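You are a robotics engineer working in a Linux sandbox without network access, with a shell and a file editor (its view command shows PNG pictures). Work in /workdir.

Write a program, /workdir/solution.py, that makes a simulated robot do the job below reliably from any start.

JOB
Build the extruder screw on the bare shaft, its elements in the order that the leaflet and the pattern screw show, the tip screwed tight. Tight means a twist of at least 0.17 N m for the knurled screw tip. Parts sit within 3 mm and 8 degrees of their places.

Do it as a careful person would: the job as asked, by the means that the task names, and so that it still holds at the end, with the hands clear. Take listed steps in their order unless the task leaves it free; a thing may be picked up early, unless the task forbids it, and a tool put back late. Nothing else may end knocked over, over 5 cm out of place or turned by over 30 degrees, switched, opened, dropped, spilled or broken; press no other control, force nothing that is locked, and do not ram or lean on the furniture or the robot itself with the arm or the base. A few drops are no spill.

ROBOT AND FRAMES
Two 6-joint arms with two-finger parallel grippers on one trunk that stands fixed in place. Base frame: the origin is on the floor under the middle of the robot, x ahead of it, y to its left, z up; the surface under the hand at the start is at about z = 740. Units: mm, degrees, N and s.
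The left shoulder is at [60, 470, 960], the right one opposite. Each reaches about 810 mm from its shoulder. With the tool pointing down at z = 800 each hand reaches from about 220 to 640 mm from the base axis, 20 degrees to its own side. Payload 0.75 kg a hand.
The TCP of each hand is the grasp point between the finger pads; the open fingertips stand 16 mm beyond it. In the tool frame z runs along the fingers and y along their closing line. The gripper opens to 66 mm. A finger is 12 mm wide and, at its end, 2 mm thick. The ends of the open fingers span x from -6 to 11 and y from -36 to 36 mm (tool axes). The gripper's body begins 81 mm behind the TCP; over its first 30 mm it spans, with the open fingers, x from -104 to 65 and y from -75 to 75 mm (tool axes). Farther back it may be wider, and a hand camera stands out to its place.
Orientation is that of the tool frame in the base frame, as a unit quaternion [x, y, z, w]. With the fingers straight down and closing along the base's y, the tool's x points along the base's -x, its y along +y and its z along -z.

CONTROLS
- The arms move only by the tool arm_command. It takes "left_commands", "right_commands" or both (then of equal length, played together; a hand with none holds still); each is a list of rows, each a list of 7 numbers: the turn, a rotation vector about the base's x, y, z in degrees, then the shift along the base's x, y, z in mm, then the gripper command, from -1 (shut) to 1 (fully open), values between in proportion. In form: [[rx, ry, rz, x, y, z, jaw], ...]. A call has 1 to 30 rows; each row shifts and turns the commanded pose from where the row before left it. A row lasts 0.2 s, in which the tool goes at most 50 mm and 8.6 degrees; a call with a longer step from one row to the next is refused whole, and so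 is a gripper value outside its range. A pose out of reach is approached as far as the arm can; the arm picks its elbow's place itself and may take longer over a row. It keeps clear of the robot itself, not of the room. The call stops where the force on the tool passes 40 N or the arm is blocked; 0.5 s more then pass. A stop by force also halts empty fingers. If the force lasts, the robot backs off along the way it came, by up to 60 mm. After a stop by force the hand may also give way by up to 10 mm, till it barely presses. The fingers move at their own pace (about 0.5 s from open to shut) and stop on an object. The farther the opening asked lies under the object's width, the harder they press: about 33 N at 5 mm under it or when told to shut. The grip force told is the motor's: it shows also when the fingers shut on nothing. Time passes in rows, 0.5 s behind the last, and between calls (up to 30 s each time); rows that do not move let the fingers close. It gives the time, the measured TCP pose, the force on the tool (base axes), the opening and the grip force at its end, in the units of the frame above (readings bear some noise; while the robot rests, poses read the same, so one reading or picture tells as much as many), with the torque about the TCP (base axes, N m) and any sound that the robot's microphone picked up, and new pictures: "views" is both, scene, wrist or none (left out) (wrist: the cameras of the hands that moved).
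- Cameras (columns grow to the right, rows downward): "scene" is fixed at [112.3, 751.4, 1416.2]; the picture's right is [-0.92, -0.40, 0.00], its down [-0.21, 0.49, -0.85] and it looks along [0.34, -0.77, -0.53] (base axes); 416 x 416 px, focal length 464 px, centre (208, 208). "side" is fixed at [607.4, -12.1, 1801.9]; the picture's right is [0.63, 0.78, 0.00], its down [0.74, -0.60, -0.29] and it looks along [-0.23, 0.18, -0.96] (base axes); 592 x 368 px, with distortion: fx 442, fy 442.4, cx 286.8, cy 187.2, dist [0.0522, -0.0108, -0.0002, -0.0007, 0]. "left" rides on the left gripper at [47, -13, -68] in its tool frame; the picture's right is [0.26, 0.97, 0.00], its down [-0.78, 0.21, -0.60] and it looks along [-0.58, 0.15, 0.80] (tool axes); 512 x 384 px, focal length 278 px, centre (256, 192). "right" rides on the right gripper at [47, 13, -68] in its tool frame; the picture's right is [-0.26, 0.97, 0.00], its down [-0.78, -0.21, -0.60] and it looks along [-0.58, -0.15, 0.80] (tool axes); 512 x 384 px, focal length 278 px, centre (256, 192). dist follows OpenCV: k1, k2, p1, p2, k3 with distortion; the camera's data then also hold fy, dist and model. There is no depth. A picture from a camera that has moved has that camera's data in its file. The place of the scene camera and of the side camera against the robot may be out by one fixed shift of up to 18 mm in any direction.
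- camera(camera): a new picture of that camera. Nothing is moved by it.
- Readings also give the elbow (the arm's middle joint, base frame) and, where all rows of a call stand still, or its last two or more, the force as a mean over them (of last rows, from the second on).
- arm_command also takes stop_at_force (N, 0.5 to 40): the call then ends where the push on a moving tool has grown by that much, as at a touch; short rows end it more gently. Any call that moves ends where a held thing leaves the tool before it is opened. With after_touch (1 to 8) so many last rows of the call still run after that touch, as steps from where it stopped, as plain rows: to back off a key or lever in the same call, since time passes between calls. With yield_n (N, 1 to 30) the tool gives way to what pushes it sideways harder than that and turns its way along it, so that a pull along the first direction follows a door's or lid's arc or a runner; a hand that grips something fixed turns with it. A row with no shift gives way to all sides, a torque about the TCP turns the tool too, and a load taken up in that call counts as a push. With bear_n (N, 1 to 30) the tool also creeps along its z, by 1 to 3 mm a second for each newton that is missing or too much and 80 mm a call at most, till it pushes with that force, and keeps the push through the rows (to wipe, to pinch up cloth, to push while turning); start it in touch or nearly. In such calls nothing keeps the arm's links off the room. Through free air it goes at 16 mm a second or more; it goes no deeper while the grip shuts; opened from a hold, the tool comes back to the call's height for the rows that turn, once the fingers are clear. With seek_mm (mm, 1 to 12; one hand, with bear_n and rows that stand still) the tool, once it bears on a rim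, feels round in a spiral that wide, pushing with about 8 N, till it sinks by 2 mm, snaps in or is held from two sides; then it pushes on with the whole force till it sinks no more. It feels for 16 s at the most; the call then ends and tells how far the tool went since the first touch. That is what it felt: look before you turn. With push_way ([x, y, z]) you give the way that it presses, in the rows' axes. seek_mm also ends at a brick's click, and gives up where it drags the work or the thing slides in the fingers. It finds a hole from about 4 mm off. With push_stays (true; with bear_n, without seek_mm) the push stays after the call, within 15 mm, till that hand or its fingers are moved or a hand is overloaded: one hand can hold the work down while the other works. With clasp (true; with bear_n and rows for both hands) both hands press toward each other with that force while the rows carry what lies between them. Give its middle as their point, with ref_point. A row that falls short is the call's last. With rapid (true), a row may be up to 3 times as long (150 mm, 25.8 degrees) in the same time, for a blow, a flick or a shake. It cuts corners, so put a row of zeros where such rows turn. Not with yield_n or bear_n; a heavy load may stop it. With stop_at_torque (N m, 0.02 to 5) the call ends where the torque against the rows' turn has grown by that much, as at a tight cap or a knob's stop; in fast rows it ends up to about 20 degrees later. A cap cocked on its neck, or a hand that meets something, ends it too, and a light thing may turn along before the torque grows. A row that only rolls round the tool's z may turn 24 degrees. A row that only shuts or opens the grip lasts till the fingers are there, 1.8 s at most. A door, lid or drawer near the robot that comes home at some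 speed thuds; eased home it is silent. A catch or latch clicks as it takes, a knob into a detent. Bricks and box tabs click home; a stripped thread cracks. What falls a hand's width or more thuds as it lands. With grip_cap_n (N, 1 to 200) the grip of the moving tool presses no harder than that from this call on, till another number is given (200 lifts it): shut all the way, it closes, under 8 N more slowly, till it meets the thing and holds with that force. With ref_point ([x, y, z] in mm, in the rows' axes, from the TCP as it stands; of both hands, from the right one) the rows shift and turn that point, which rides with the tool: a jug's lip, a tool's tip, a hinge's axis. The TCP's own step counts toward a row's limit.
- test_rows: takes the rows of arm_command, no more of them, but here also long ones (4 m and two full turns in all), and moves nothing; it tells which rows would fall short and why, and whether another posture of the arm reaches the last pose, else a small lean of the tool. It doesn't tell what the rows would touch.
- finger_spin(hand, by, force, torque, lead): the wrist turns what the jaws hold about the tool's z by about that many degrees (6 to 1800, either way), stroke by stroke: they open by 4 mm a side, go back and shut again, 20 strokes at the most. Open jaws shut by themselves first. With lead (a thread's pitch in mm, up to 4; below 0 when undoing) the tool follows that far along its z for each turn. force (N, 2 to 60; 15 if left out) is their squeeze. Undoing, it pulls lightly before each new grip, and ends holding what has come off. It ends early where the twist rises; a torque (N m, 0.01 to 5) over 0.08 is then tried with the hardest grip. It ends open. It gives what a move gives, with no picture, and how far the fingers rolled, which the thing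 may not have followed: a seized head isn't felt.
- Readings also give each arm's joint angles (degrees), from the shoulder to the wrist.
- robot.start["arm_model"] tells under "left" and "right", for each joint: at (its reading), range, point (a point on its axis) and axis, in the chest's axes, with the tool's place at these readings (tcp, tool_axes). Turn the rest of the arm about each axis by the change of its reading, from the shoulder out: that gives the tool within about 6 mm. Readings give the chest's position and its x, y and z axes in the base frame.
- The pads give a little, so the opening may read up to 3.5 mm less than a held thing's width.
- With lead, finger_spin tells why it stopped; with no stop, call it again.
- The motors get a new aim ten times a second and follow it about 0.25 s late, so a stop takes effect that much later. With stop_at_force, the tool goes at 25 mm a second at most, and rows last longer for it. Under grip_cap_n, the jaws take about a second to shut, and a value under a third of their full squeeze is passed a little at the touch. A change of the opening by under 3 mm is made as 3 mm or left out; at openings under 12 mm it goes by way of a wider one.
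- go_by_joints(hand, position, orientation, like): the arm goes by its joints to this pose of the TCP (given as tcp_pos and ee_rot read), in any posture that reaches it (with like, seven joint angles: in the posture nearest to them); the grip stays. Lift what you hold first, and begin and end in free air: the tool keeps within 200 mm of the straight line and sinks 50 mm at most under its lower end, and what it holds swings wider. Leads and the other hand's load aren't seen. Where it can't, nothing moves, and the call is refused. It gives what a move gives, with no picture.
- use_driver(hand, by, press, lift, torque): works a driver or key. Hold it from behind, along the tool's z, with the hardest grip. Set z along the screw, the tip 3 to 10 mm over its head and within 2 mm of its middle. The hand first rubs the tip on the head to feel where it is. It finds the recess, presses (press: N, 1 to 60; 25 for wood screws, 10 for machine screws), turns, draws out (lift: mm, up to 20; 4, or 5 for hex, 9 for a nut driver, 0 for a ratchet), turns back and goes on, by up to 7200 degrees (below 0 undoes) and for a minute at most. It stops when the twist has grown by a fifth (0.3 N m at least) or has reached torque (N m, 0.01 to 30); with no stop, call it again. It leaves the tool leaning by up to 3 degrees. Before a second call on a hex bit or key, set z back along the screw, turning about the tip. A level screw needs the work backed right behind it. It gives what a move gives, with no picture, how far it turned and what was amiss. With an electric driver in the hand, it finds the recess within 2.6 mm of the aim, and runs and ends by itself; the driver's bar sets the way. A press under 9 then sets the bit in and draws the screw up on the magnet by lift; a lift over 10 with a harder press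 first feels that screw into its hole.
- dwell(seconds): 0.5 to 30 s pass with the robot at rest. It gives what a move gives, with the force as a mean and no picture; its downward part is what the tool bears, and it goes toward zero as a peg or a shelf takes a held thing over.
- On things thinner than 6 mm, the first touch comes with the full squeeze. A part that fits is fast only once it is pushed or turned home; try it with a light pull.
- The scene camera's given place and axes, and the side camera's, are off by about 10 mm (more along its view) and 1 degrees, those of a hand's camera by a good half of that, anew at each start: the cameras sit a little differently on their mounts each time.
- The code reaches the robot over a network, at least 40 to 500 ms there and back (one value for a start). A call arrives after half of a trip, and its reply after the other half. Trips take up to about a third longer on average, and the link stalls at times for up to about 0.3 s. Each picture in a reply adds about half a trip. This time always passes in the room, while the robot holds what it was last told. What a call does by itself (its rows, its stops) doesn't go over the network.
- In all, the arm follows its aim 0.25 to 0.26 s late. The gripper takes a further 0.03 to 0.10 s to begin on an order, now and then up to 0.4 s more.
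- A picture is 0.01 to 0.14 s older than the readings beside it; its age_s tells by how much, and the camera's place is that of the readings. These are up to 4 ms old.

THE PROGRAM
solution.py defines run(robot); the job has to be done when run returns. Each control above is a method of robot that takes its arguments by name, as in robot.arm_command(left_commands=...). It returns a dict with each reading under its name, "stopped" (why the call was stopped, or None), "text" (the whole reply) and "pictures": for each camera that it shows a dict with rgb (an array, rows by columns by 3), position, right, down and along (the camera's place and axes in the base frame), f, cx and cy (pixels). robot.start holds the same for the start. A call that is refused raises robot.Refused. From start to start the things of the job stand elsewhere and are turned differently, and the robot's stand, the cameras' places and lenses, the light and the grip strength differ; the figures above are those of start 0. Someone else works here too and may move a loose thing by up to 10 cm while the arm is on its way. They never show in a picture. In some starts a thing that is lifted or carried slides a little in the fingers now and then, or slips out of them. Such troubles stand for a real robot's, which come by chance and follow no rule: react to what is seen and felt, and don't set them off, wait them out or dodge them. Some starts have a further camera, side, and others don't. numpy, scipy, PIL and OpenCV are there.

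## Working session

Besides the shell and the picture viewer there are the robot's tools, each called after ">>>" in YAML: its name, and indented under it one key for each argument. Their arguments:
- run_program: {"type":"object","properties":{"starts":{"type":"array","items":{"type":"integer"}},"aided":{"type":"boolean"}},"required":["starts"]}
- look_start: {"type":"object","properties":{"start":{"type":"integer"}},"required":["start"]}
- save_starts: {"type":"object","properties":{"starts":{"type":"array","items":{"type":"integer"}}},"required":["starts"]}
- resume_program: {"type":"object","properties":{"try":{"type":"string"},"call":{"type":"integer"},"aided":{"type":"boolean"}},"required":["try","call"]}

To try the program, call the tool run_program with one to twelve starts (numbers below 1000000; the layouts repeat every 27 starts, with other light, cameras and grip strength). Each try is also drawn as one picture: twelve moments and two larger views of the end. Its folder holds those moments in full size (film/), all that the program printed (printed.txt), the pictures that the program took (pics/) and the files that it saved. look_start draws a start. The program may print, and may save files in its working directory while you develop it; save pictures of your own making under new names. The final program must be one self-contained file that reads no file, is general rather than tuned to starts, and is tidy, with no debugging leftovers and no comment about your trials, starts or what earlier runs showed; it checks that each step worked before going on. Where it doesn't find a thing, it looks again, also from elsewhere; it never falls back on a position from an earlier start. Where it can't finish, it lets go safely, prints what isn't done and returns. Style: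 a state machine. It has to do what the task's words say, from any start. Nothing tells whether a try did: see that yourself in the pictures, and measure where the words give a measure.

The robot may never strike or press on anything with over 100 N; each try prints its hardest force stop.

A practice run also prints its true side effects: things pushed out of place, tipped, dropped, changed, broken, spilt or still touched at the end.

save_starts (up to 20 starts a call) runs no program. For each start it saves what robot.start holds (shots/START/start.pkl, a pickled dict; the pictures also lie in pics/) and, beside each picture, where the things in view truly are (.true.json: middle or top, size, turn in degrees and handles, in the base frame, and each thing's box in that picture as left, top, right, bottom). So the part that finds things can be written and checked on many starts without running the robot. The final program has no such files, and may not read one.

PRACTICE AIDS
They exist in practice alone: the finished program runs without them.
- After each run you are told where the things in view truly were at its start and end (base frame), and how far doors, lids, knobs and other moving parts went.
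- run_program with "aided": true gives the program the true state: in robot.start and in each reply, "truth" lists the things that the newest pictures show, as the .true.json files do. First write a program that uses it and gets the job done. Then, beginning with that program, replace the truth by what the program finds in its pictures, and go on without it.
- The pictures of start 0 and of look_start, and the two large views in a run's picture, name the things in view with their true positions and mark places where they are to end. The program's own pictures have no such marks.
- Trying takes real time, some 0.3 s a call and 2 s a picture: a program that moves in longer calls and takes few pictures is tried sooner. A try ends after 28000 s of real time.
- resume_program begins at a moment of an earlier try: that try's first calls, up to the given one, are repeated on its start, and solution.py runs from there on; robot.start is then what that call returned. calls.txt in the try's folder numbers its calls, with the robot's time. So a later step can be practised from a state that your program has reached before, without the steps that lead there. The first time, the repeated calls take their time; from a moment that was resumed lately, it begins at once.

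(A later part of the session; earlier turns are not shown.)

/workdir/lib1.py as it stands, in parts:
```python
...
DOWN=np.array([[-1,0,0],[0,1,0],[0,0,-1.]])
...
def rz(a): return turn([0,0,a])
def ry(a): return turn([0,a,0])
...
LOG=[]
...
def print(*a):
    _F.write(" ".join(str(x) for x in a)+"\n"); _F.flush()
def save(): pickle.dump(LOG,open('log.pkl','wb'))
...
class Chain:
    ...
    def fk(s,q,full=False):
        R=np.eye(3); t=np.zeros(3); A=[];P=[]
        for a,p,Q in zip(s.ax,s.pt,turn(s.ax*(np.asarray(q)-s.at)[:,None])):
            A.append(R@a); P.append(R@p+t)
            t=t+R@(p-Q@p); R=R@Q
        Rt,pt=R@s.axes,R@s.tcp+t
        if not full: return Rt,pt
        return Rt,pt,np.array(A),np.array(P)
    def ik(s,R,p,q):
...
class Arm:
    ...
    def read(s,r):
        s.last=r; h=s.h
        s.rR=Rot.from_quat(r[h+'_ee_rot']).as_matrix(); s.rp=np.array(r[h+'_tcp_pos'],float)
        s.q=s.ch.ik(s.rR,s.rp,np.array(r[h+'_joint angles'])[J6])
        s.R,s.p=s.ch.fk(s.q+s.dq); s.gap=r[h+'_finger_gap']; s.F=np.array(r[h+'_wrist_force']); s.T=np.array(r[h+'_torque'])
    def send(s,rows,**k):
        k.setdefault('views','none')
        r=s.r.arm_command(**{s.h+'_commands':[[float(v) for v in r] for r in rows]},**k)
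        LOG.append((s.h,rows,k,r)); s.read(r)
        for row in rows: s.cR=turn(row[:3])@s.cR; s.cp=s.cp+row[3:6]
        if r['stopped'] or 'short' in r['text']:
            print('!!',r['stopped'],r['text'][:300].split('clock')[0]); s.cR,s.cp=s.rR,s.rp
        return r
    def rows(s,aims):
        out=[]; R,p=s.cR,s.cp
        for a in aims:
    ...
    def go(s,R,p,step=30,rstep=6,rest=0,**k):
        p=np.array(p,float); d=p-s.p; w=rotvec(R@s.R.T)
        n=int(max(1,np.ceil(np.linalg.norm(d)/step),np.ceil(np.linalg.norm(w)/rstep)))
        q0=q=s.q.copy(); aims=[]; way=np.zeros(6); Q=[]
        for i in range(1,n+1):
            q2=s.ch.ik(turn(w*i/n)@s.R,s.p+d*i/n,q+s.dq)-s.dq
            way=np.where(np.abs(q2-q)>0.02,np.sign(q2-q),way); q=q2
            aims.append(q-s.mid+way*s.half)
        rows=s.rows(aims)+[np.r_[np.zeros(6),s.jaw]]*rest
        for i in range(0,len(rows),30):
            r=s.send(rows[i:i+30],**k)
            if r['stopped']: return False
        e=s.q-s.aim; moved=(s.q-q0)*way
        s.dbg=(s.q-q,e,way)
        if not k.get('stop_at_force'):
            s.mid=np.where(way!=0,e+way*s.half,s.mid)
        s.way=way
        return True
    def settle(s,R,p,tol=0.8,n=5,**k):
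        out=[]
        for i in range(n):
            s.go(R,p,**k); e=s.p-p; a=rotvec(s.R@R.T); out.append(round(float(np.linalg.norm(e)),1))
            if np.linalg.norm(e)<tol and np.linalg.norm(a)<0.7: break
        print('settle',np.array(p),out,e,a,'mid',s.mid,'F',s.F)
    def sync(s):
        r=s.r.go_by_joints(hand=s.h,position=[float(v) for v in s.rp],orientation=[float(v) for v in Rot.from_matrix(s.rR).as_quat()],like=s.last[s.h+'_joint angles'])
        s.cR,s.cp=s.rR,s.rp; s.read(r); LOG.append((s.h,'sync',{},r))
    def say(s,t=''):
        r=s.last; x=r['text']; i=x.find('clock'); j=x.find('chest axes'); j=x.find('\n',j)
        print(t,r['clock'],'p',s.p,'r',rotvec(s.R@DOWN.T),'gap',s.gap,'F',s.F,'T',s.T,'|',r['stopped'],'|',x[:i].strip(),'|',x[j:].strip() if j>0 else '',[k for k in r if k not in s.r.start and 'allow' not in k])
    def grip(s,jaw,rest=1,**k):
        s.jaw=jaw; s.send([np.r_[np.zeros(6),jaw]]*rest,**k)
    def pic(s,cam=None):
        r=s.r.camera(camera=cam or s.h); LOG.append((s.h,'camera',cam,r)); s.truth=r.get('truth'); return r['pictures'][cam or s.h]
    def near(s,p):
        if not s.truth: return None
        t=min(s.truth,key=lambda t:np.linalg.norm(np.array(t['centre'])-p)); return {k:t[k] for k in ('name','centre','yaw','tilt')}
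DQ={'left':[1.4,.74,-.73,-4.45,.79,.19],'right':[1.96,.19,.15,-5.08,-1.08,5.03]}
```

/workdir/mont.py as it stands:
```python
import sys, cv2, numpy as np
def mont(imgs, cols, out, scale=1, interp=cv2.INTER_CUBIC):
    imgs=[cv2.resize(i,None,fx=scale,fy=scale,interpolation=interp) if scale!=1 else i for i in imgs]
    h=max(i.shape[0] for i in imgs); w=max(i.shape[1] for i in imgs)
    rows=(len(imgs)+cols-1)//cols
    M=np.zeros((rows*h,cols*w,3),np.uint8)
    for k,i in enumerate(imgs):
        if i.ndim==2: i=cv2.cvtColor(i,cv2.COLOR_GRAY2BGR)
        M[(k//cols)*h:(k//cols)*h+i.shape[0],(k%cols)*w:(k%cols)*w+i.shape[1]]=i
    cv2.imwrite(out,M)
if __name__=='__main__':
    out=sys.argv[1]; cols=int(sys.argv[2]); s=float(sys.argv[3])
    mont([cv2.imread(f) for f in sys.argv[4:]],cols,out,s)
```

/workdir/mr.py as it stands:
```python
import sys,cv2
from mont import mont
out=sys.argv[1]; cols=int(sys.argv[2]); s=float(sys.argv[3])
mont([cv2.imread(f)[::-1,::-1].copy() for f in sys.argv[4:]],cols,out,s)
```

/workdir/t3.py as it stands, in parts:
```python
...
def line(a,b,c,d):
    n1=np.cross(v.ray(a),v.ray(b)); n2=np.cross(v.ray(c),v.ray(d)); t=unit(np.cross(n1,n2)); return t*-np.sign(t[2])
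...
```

```bash
cd /workdir && cut -c1-420 runs/010_start0/out.txt;  python3 mr.py tmp/a.png 5 0.6 $(ls runs/010_start0/pics/*left.png | awk 'NR>1')
```

```text
settle [443 315 790] [0.6] [-0.02 -0.56  0.32] [-0.03 -0.03  0.22] mid [-0.07  0.87  0.39 -0.04  0.22 -0.15] F [ 1.8 -1.1  2.5]
settle [443 315 759] [1.5, 1.5, 0.8, 1.6, 1.5] [-0.99  0.71 -0.83] [ 0.08  0.13 -0.02] mid [-0.04  1.07  0.35  0.11 -0.05 -0.26] F [ 1.2 -0.4  3.3]
off [-1.42 -1.94 17.69]
settle [388.58 101.94 999.69] [2.2, 2.0, 2.2, 1.1, 2.0] [ 0.12  0.42 -1.94] [ 0.17  0.13 -0.07] mid [ 0.01  1.36  0.56 -0.   -0.2  -0.13] F [ 10.9 -12.3   2.2]
over 26.7 p [388.71 102.36 997.75] r [ 0.17  0.13 -0.07] gap 24.0 F [ 10.9 -12.3   2.2] T [0.22 0.1  0.02] | None |  |  []
{'name': 'metering element', 'centre': [392.0, 101.0, 988.0], 'yaw': -90.0, 'tilt': 0}
down 28.1 p [388.51 102.56 994.95] r [0.04 0.01 0.22] gap 24.0 F [ 10.9 -10.4   3. ] T [0.17 0.07 0.01] | None |  |  []
{'name': 'metering element', 'centre': [392.0, 101.0, 985.0], 'yaw': -90.0, 'tilt': 0}
down 29.8 p [388.22 102.35 990.5 ] r [ 0.03 -0.22  0.14] gap 24.0 F [ 1.1 -1.5  4. ] T [ 0.11  0.2  -0.03] | None |  |  []
{'name': 'metering element', 'centre': [392.0, 101.0, 980.0], 'yaw': -90.0, 'tilt': 0}
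down 31.1 p [388.49 101.94 985.39] r [ 0.03 -0.22  0.19] gap 24.0 F [ 0.2 -0.4  4.2] T [ 0.16  0.18 -0.01] | None |  |  []
{'name': 'metering element', 'centre': [392.0, 101.0, 975.0], 'yaw': -90.0, 'tilt': 0}
down 32.6 p [387.97 102.05 978.97] r [ 0.03 -0.1  -0.02] gap 24.0 F [ 1.2 -2.9  4.4] T [ 0.21  0.14 -0.03] | None |  |  []
{'name': 'metering element', 'centre': [391.0, 101.0, 969.0], 'yaw': -90.0, 'tilt': 0}
down 34.2 p [387.1  101.07 971.07] r [-0.2   0.14 -0.02] gap 24.0 F [ 1.8 -2.4  3.5] T [0.15 0.16 0.  ] | None |  |  []
{'name': 'metering element', 'centre': [390.0, 100.0, 961.0], 'yaw': -90.0, 'tilt': 0}
down 35.5 p [387.06 101.27 964.96] r [-0.08  0.27 -0.2 ] gap 24.0 F [-2.4  1.2  1.2] T [0.09 0.22 0.01] | None |  |  []
{'name': 'metering element', 'centre': [390.0, 100.0, 955.0], 'yaw': -90.0, 'tilt': 0}
seek 57.5 p [389.82 101.58 893.58] r [-0.76 -1.12  1.91] gap 23.6 F [-11.8  12.9   8. ] T [-0.9  -1.23  0.13] | None |  |  ['left_mean force', 'right_mean force', 'the left tool went since the first touch']
{'name': 'metering element', 'centre': [390.0, 100.0, 883.0], 'yaw': -99.0, 'tilt': 0}
open 58.6 p [389.03 101.35 893.44] r [-0.51 -0.67  1.83] gap 39.7 F [-5.2  6.2 10.6] T [-0.4  -0.26  0.  ] | None |  |  ['left_mean force', 'right_mean force']
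{'name': 'metering element', 'centre': [390.0, 100.0, 772.0], 'yaw': -90.0, 'tilt': 0}
up 60.4 p [385.91  97.71 950.85] r [0.65 0.3  1.28] gap 39.7 F [ 2.  -0.9 -5.2] T [-0.11 -0.07  0.03] | None |  |  []
{'name': 'metering element', 'centre': [390.0, 100.0, 772.0], 'yaw': -90.0, 'tilt': 0}
settle [337 249 790] [14.4, 2.2, 1.3, 1.1, 1.3] [-0.48  0.98  0.61] [-0.34 -0.14 -0.12] mid [  0.56  11.31   4.04   1.7  -14.68   0.78] F [ 6.  -5.5 -4.4]
settle [337 249 759] [7.0, 1.6, 2.9, 2.7, 0.7] [-0.29  0.67 -0.06] [ 0.05 -0.25  0.31] mid [  0.68  12.36   2.43   1.42 -14.17   1.33] F [ 6.5 -4.1 -6.3]
off [-2.04 -0.34 18.73]
settle [ 387.96  100.34 1000.73] [5.0, 2.5, 0.9, 0.6] [ 0.03 -0.2  -0.6 ] [ 0.27  0.23 -0.12] mid [  0.55  -2.95  23.32  -0.65 -18.56   1.13] F [-7.4  9.1 -4.2]
over 87.4 p [ 387.99  100.14 1000.13] r [ 0.27  0.23 -0.12] gap 24.0 F [-7.4  9.1 -4.2] T [-0.07 -0.18  0.  ] | None |  |  []
{'name': 'kneading block', 'centre': [389.0, 99.0, 991.0], 'yaw': 90.0, 'tilt': 0}
!! stopped in row 2 (left hand): the force on the tool changed by as much as was asked; the commanded pose now lies on the row's line, as far along as the tool got 
down 88.8 p [387.59 100.15 998.61] r [ 0.27  0.34 -0.03] gap 24.0 F [-5.3  6.  -4.4] T [-0.18 -0.07  0.  ] | stopped in row 2 (left hand): the force on the tool changed by as much as was asked; the commanded pose now lies on the row's line, as far along as the tool got |  | stopped in row 2 (left hand): the force on the tool changed by as much as was asked; the commanded pose now lies on the row's line, as far along 
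{'name': 'kneading block', 'centre': [388.0, 99.0, 990.0], 'yaw': 90.0, 'tilt': 0}
seek 101.6 p [389.17 100.71 925.42] r [ 0.31 -0.03 -0.23] gap 24.0 F [-2.5  5.4  4.6] T [0.13 0.16 0.01] | None |  |  ['left_mean force', 'right_mean force']
{'name': 'kneading block', 'centre': [390.0, 100.0, 917.0], 'yaw': 90.0, 'tilt': 1}
open 102.7 p [384.41  94.28 925.22] r [-0.16 -0.04 -1.05] gap 40.0 F [-1.7  2.5  2.3] T [ 0.22  0.06 -0.02] | None |  |  ['left_mean force', 'right_mean force']
{'name': 'kneading block', 'centre': [390.0, 100.0, 790.0], 'yaw': 93.0, 'tilt': 0}
up 104.5 p [ 376.91  100.78 1035.87] r [-0.43 -0.19 -2.36] gap 40.0 F [ 1.4 -1.2 -3.9] T [-0.11 -0.1   0.  ] | None |  |  []
{'name': 'kneading block', 'centre': [390.0, 100.0, 790.0], 'yaw': 93.0, 'tilt': 0}
settle [258 171 790] [11.8, 2.5, 0.9, 1.6, 1.2] [-0.59  0.11  1.03] [-0.05 -0.21 -0.12] mid [  1.84  10.79   2.01  -1.3  -11.45   2.02] F [ 5.  -5.  -3.6]
settle [258 171 759] [6.1, 1.6, 1.1, 2.2, 1.6] [-0.75  1.38 -0.23] [-0.06  0.09 -0.12] mid [  1.93  11.69   0.68  -0.89 -11.     1.61] F [ 4.3 -5.8 -5.8]
off [ 2.67  0.06 19.23]
settle [ 392.67   99.94 1001.23] [4.0, 2.4, 1.1, 0.8, 1.0] [ 0.42 -0.95 -0.05] [-0.18 -0.21  0.13] mid [  0.96  -2.91  20.74  -0.53 -17.75  -0.61] F [0.1 0.9 1.2]
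over 133.8 p [ 393.09   99.   1001.18] r [-0.18 -0.21  0.13] gap 24.0 F [0.1 0.9 1.2] T [ 0.12  0.17 -0.03] | None |  |  []
{'name': 'toothed mixer', 'centre': [394.0, 97.0, 989.0], 'yaw': -90.0, 'tilt': 0}
down 135.2 p [392.76  98.42 998.29] r [-0.41  0.03  0.08] gap 24.0 F [ 2.2 -3.6  2.4] T [0.19 0.1  0.  ] | None |  |  []
{'name': 'toothed mixer', 'centre': [393.0, 97.0, 986.0], 'yaw': -90.0, 'tilt': 0}
!! stopped in row 3 (left hand): the force on the tool changed by as much as was asked; the commanded pose now lies on the row's line, as far along as the tool got 
down 136.5 p [392.85  98.52 995.89] r [-0.4   0.03  0.05] gap 24.0 F [ 1.8 -1.2 -0.4] T [-0.03  0.    0.03] | stopped in row 3 (left hand): the force on the tool changed by as much as was asked; the commanded pose now lies on the row's line, as far along as the tool got |  | stopped in row 3 (left hand): the force on the tool changed by as much as was asked; the commanded pose now lies on the row's line, as far along
{'name': 'toothed mixer', 'centre': [393.0, 97.0, 984.0], 'yaw': -90.0, 'tilt': 0}
!! stopped in row 3 (left hand): it sank and bears again, or is held from two sides; the commanded pose is now the measured one 
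seek 140.4 p [391.53 100.03 977.21] r [-0.75 -0.29 -0.17] gap 24.1 F [-5.4  5.1 -1.9] T [-0.1  -0.17  0.01] | stopped in row 3 (left hand): it sank and bears again, or is held from two sides; the commanded pose is now the measured one |  | stopped in row 3 (left hand): it sank and bears again, or is held from two sides; the commanded pose is now the measured one ['left_mean force', 'right_mean force', 'the left tool 
{'name': 'toothed mixer', 'centre': [391.0, 99.0, 967.0], 'yaw': -89.0, 'tilt': 6}
open 141.6 p [392.01  99.31 977.2 ] r [-0.87 -0.4  -0.18] gap 40.1 F [ 1.3 -3.1  1.6] T [0.15 0.1  0.01] | None |  |  ['left_mean force', 'right_mean force']
{'name': 'toothed mixer', 'centre': [390.0, 100.0, 807.0], 'yaw': -90.0, 'tilt': 0}
up 143.3 p [ 386.71  111.5  1116.18] r [-0.54  0.19  1.25] gap 40.1 F [-9.7  9.5 -6.6] T [-0.1  -0.05 -0.01] | None |  |  []
{'name': 'toothed mixer', 'centre': [390.0, 100.0, 807.0], 'yaw': -90.0, 'tilt': 0}
```

View /workdir/tmp/a.png

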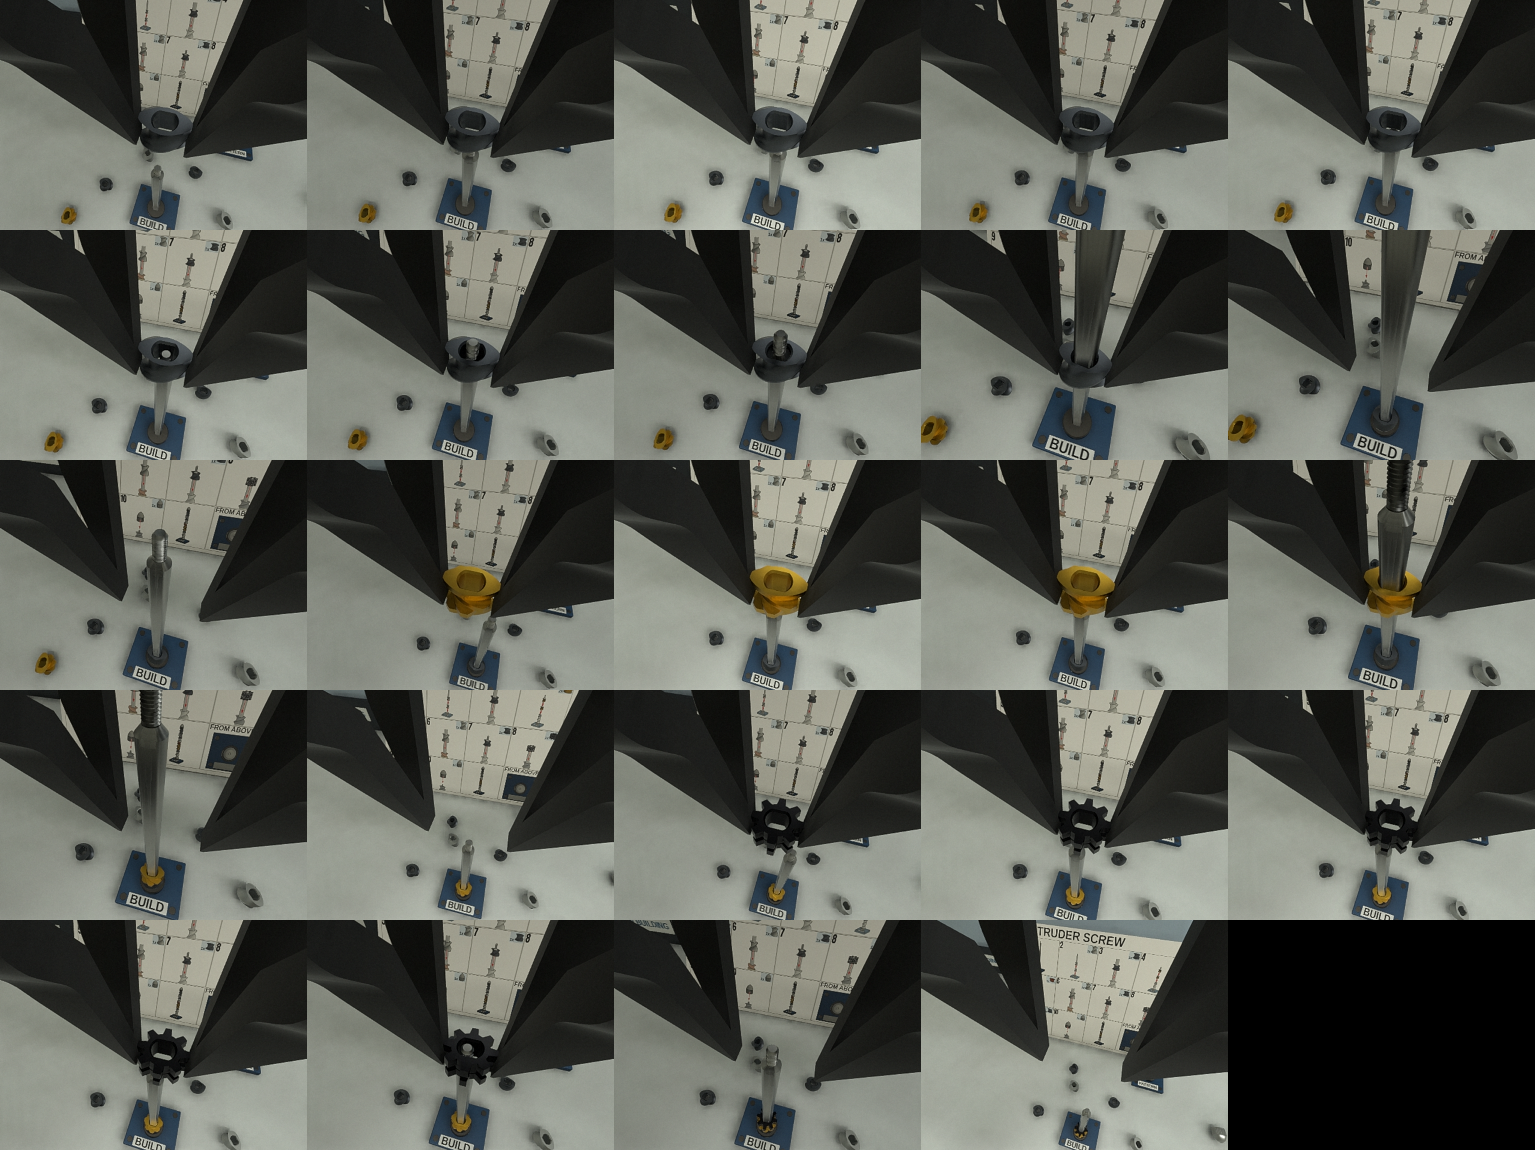

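```bash
cd /workdir
ls runs/010_start0/film; python3 -c "
import cv2,glob
for f in sorted(glob.glob('runs/010_start0/film/*')): print(f,cv2.imread(f).shape if f.endswith('png') or f.endswith('jpg') else '')"
```

```text
00_0s.png
01_11s.png
02_17s.png
03_28s.png
04_58s.png
05_70s.png
06_75s.png
07_89s.png
08_110s.png
09_122s.png
10_129s.png
11_144s.png
runs/010_start0/film/00_0s.png (400, 640, 3)
runs/010_start0/film/01_11s.png (400, 640, 3)
runs/010_start0/film/02_17s.png (400, 640, 3)
runs/010_start0/film/03_28s.png (400, 640, 3)
runs/010_start0/film/04_58s.png (400, 640, 3)
runs/010_start0/film/05_70s.png (400, 640, 3)
runs/010_start0/film/06_75s.png (400, 640, 3)
runs/010_start0/film/07_89s.png (400, 640, 3)
runs/010_start0/film/08_110s.png (400, 640, 3)
runs/010_start0/film/09_122s.png (400, 640, 3)
runs/010_start0/film/10_129s.png (400, 640, 3)
runs/010_start0/film/11_144s.png (400, 640, 3)
```

View /workdir/runs/010_start0/film.png

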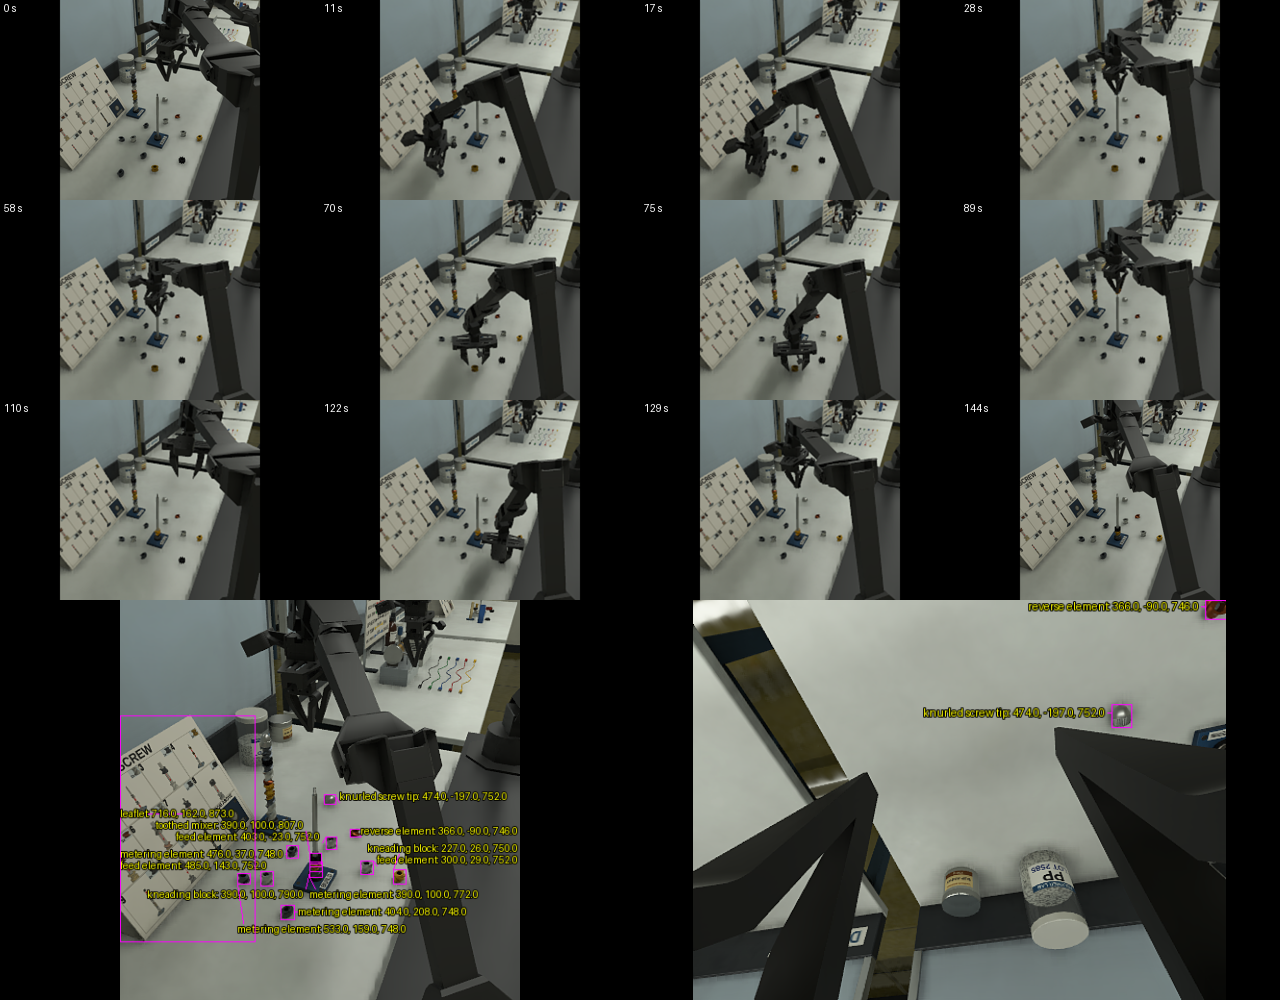

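```bash
cd /workdir && cat > t10.py <<'EOF'
import json,glob,pickle,numpy as np,cv2
from mont import mont
ims=[];ALL={}
for s in range(27):
    T={}
    for f in glob.glob(f'shots/{s}/pics/*.true.json'):
        for t in json.load(open(f))['things']: T[(t['name'],tuple(t['centre']))]=t
    d=pickle.load(open(f'shots/{s}/start.pkl','rb'))
    im=np.full((330,400,3),255,np.uint8)
    def px(x,y): return (int(200-y/3),int(320-x/3))
    for t in T.values():
        n=t['name']; x,y,z=t['centre']
        if 'leaflet' in n:
            a=np.radians(t['yaw']); e=np.array([np.cos(a),np.sin(a)]); f=np.array([-e[1],e[0]])
            cv2.polylines(im,[np.array([px(*(np.array([x,y])+e*i*t['size'][0]/2+f*j*t['size'][1]/2)) for i,j in((1,1),(1,-1),(-1,-1),(-1,1))])],True,(0,128,0))
        else:
            c=(0,0,255) if 'tip' in n else (80,80,80); cv2.circle(im,px(x,y),4,c,-1)
            if 'tip' in n: a=np.radians(t['yaw']); cv2.line(im,px(x,y),px(x+50*np.cos(a),y+50*np.sin(a)),c)
    # blue plates
    for cam,p in d['pictures'].items():
        rgb=p['rgb'].astype(np.float32)+8; b=(rgb[...,2]/rgb[...,0]>1.9)&(rgb[...,2]>30)
        v,u=np.nonzero(b); r=np.array(p['along'])+np.outer((u-p['cx'])/p['f'],p['right'])+np.outer((v-p['cy'])/p['f'],p['down'])
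        P=p['position']+r*((750-p['position'][2])/r[:,2:])
        for q in P[::2]:
            if 150<q[0]<900 and abs(q[1])<600: im[px(*q[:2])[1]%330,px(*q[:2])[0]%400]=dict(left=(255,0,0),right=(255,0,255),scene=(255,200,0),side=(0,160,255))[cam]
    for y in(470,-470): cv2.circle(im,px(60,y),8,0,1)
    cv2.putText(im,f'{s} n{len(T)}',(5,15),0,.5,0); cv2.rectangle(im,(0,0),(399,329),0)
    ims.append(im); ALL[s]=list(T.values())
mont(ims[:16],4,'tmp/a.png'); mont(ims[16:],4,'tmp/b.png'); pickle.dump(ALL,open('layouts.pkl','wb'))
EOF
python3 t10.py
```

```text
(no output)
```

View /workdir/tmp/a.png

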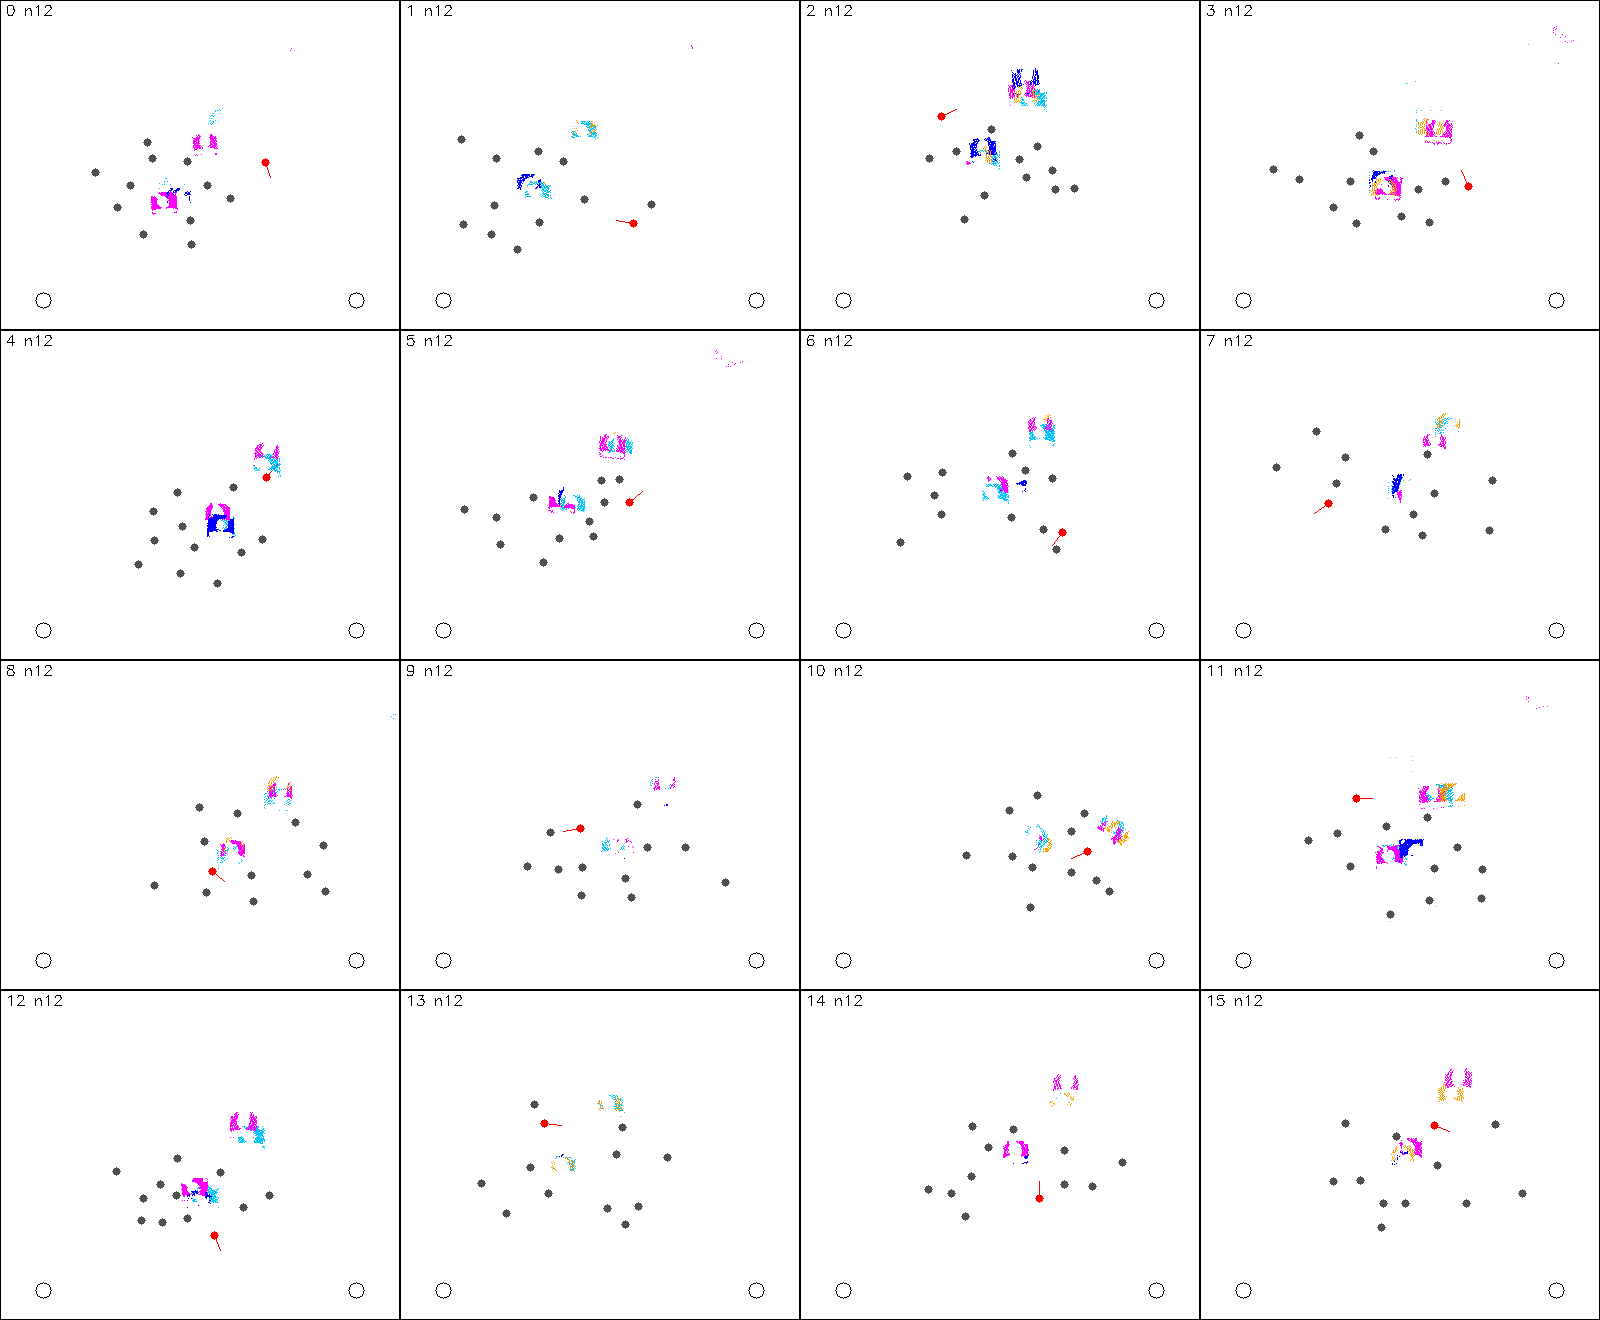

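View /workdir/tmp/b.png

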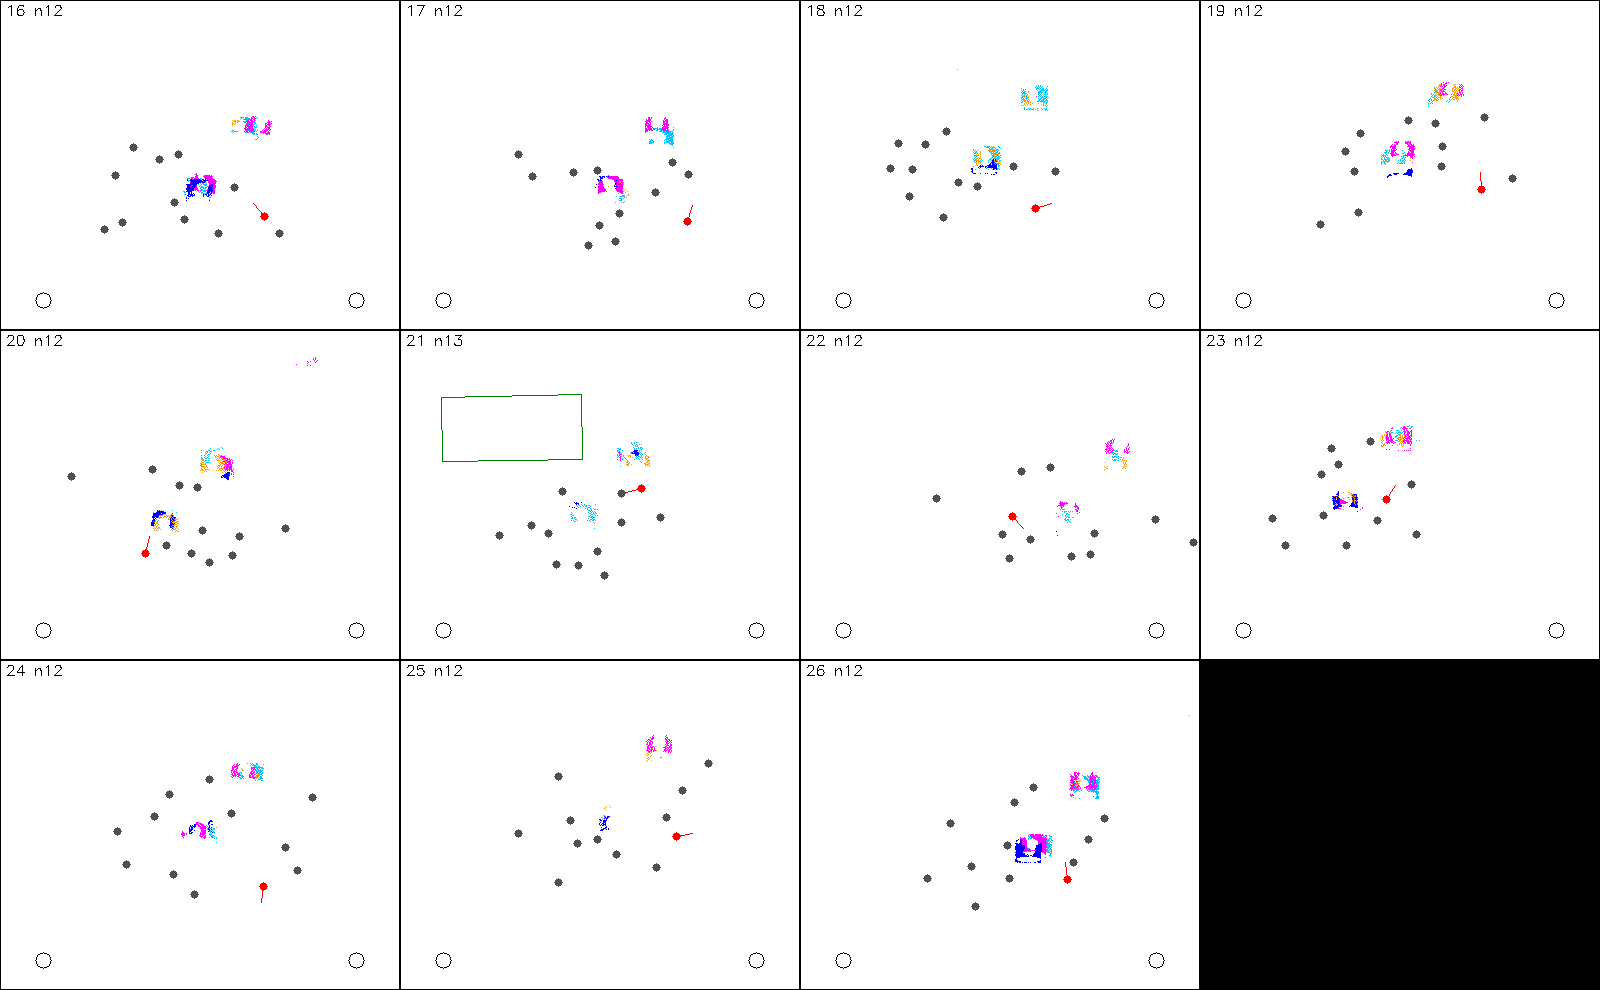

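```bash
cd /workdir && python3 - <<'EOF'
s=open('/workdir/lib1.py').read()
s=s.replace("""        if r['stopped'] or 'short' in r['text']:
            print('!!',r['stopped'],r['text'][:300].split('clock')[0]); s.cR,s.cp=s.rR,s.rp
""","""        if r['stopped'] or 'short' in r['text']:
            print('!!',r['stopped'],[l for l in r['text'].split('\\n') if 'short' in l]); s.cR,s.cp=s.rR,s.rp
        elif 'bear_n' in k: s.cR,s.cp=s.ch.fk(s.q-s.mid)
""")
s=s.replace("    def say(s","""    def jump(s,R,p,q=None):
        q=s.ch.ik(R,np.array(p,float),s.q+s.dq if q is None else q)-s.dq; R,p=s.ch.fk(q)
        r=s.r.go_by_joints(hand=s.h,position=[float(v) for v in p],orientation=[float(v) for v in Rot.from_matrix(R).as_quat()],like=[float(v) for v in np.insert(q,2,0)])
        s.cR,s.cp=R,p; s.read(r); LOG.append((s.h,'jump',{},r)); print('jump',q,s.q,r['clock'],r['stopped'])
    def say(s""")
s=s.replace("if r['stopped']: return False","if r['stopped'] or 'short' in r['text']: return False")
open('/workdir/lib1.py','w').write(s)
EOF
cat > ex8.py <<'EOF'
S=np.array([390,100.])
def run(robot):
    L=Arm(robot,'left',DQ['left']); A=Arm(robot,'right',DQ['right']); L.sync(); A.sync()
    try:
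        A.go(DOWN,[280,-200,1100]); L.go(DOWN,[270,290,1100]); L.jaw=0.4; L.go(DOWN,[270,290,830])
        A.go(rz(80)@ry(-38)@DOWN,[270,10,940])
        L.go(rz(120)@DOWN,[270,290,830]); L.say('j'); print(L.q)
        for a in range(120,-190,-30):
            L.go(rz(a)@DOWN,[270,290,830]); A.pic()
        L.go(rz(-90)@DOWN,[270,290,830]); L.go(DOWN,[270,400,1100])
        A.go(DOWN,[280,-200,1000])
        c=np.array([474,-197,752.]); a=rz(-162)@[1,0,0]
        for yaw in (-72,-27,18,63,108,153):
            A.go(rz(yaw)@DOWN,[c[0]-50,c[1]-50,1040] if yaw>100 else [c[0],c[1],800 if yaw>-70 else 1040]); 
            if yaw==-72: A.go(rz(yaw)@DOWN,[c[0],c[1],800])
            if yaw>60: break
            A.pic()
        A.go(rz(18)@DOWN,[c[0],c[1],800])
        R=rz(18)@ry(-35)@DOWN; P=c-3*a-10*R[:,2]
        A.jaw=0.4; A.go(R,P-50*R[:,2]); print(A.q); A.pic(); A.settle(R,P-10*R[:,2],step=10); A.settle(R,P,step=5,n=3); A.pic(); A.grip(-1); A.say('grip'); A.pic(); print(A.near(A.p))
        A.go(R,P+[0,0,50]); A.pic(); print(A.near(A.p))
        R2=rz(18)@ry(40)@DOWN; Q=np.array([380,-260,751.]); P2=Q-10*R2[:,2]
        A.go(R2,P2+[0,0,50]); print(A.q); A.pic(); print(A.near(A.p)); A.pic('scene')
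        A.settle(R2,P2+[0,0,10],step=10)
        for i in range(4):
            A.go(R2,P2+[0,0,7-2.5*i]); A.say('down'); A.pic(); print(A.near(A.p))
        A.grip(0.4); A.pic(); print(A.near(A.p)); A.go(R2,P2-40*R2[:,2]); A.go(DOWN,Q+[0,0,50]); A.pic(); print(A.near(A.p))
    finally: save()
EOF
cat lib1.py ex8.py > solution.py
```

```text
(no output)
```

>>> run_program:
  starts: [0]
  aided: true

```text
start 0: the program ran to its end; ended at 86 s after 71 calls; force stops 0; side effects: none; picture: runs/011_start0/film.png
truly, at the start (base frame, mm): feed element middle [485.0, 143.0, 752.0], turned -129.0 degrees; feed element middle [300.0, 29.0, 752.0], turned 28.0 degrees; metering element middle [443.0, 315.0, 748.0], turned -72.0 degrees; kneading block middle [337.0, 249.0, 750.0], turned 27.0 degrees; kneading block middle [227.0, 26.0, 750.0], turned 66.0 degrees; reverse element middle [366.0, -90.0, 746.0], turned 53.0 degrees; feed element middle [403.0, -23.0, 752.0], turned -144.0 degrees; metering element middle [404.0, 208.0, 748.0], turned -106.0 degrees; toothed mixer middle [258.0, 171.0, 747.0], turned 8.0 degrees; metering element middle [476.0, 37.0, 748.0], turned 91.0 degrees; metering element middle [533.0, 159.0, 748.0], turned -173.0 degrees; knurled screw tip middle [474.0, -197.0, 752.0], turned -162.0 degrees
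truly, at the end (base frame, mm): feed element middle [485.0, 143.0, 752.0], turned -129.0 degrees; feed element middle [300.0, 29.0, 752.0], turned 28.0 degrees; metering element middle [443.0, 315.0, 748.0], turned -72.0 degrees; kneading block middle [337.0, 249.0, 750.0], turned 27.0 degrees; kneading block middle [227.0, 26.0, 750.0], turned 66.0 degrees; reverse element middle [366.0, -90.0, 746.0], turned 53.0 degrees; feed element middle [403.0, -23.0, 752.0], turned -144.0 degrees; metering element middle [404.0, 208.0, 748.0], turned -106.0 degrees; toothed mixer middle [258.0, 171.0, 747.0], turned 8.0 degrees; metering element middle [476.0, 37.0, 748.0], turned 91.0 degrees; metering element middle [533.0, 159.0, 748.0], turned -173.0 degrees; knurled screw tip middle [381.0, -258.0, 754.0], turned 15.0 degrees; pellet jar middle [790.0, -340.0, 820.0], turned -105.0 degrees
```

```bash
cd /workdir && cut -c1-300 runs/011_start0/out.txt;  python3 mr.py tmp/a.png 4 0.75 $(ls runs/011_start0/pics/*right.png | awk 'NR>1 && NR<13'); python3 mr.py tmp/b.png 4 0.75 $(ls runs/011_start0/pics/*right.png | awk 'NR>=13')
```

```text
j 15.5 p [271.49 289.13 828.61] r [ -0.77  -0.25 119.95] gap 46.0 F [-1.9  2.1 -1.7] T [-0.1  -0.01  0.09] | None |  |  []
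[ 39.34   3.17 135.96   3.96  39.44 160.83]
[ 37.63  24.32 118.78 -69.8   13.7   88.71]
settle [ 465.94 -199.62  768.38] [2.3, 1.6, 0.2] [ 0.17 -0.05 -0.09] [ 0.27  0.07 -0.42] mid [ 0.02  0.93  0.3   0.31  0.01 -0.13] F [ 6.8  4.3 -6.8]
settle [ 471.4  -197.85  760.19] [0.5] [-0.37 -0.27  0.1 ] [-0.13  0.1   0.08] mid [ 0.02  0.86  0.31  1.26  0.   -1.2 ] F [-6.  -3.3  4.2]
grip 69.4 p [ 471.66 -197.9   759.92] r [  5.65 -34.63  17.66] gap 22.8 F [-3.  -3.2  3.8] T [0.2  0.14 0.11] | None |  |  ['left_mean force', 'right_mean force']
{'name': 'knurled screw tip', 'centre': [474.0, -196.0, 752.0], 'yaw': -81.0, 'tilt': 90}
{'name': 'knurled screw tip', 'centre': [474.0, -197.0, 800.0], 'yaw': -86.0, 'tilt': 90}
[27.32 46.31 75.49 13.1  97.8   4.17]
{'name': 'knurled screw tip', 'centre': [376.0, -257.0, 805.0], 'yaw': 13.0, 'tilt': 16}
settle [ 386.11 -258.01  768.66] [0.9, 0.8, 0.7] [-0.17  0.31 -0.55] [-0.2   0.01  0.13] mid [ 0.12  1.12  0.32 -0.14  0.06  0.02] F [ 8.5  4.7 -6. ]
down 78.2 p [ 386.74 -258.23  766.46] r [-6.04 39.51 17.11] gap 22.6 F [-0.2  1.2  1.9] T [-0.14  0.12  0.05] | None |  |  []
{'name': 'knurled screw tip', 'centre': [378.0, -260.0, 762.0], 'yaw': 14.0, 'tilt': 16}
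down 79.2 p [ 385.79 -258.97  763.02] r [-6.39 39.69 17.13] gap 22.6 F [-8.6 -5.   4. ] T [-0.05  0.23 -0.01] | None |  |  []
{'name': 'knurled screw tip', 'centre': [377.0, -260.0, 758.0], 'yaw': 14.0, 'tilt': 16}
down 80.2 p [ 386.97 -257.11  761.51] r [-6.38 39.57 17.23] gap 22.6 F [-9.9 -6.4  5.7] T [-0.02 -0.15  0.03] | None |  |  []
{'name': 'knurled screw tip', 'centre': [378.0, -258.0, 757.0], 'yaw': 14.0, 'tilt': 16}
down 81.2 p [ 387.68 -257.22  760.96] r [-5.91 39.41 17.26] gap 22.6 F [ 7.8  4.1 10. ] T [-0.21  0.27  0.12] | None |  |  []
{'name': 'knurled screw tip', 'centre': [379.0, -258.0, 757.0], 'yaw': 15.0, 'tilt': 12}
{'name': 'knurled screw tip', 'centre': [381.0, -258.0, 754.0], 'yaw': 15.0, 'tilt': 0}
{'name': 'knurled screw tip', 'centre': [381.0, -258.0, 754.0], 'yaw': 15.0, 'tilt': 0}
```

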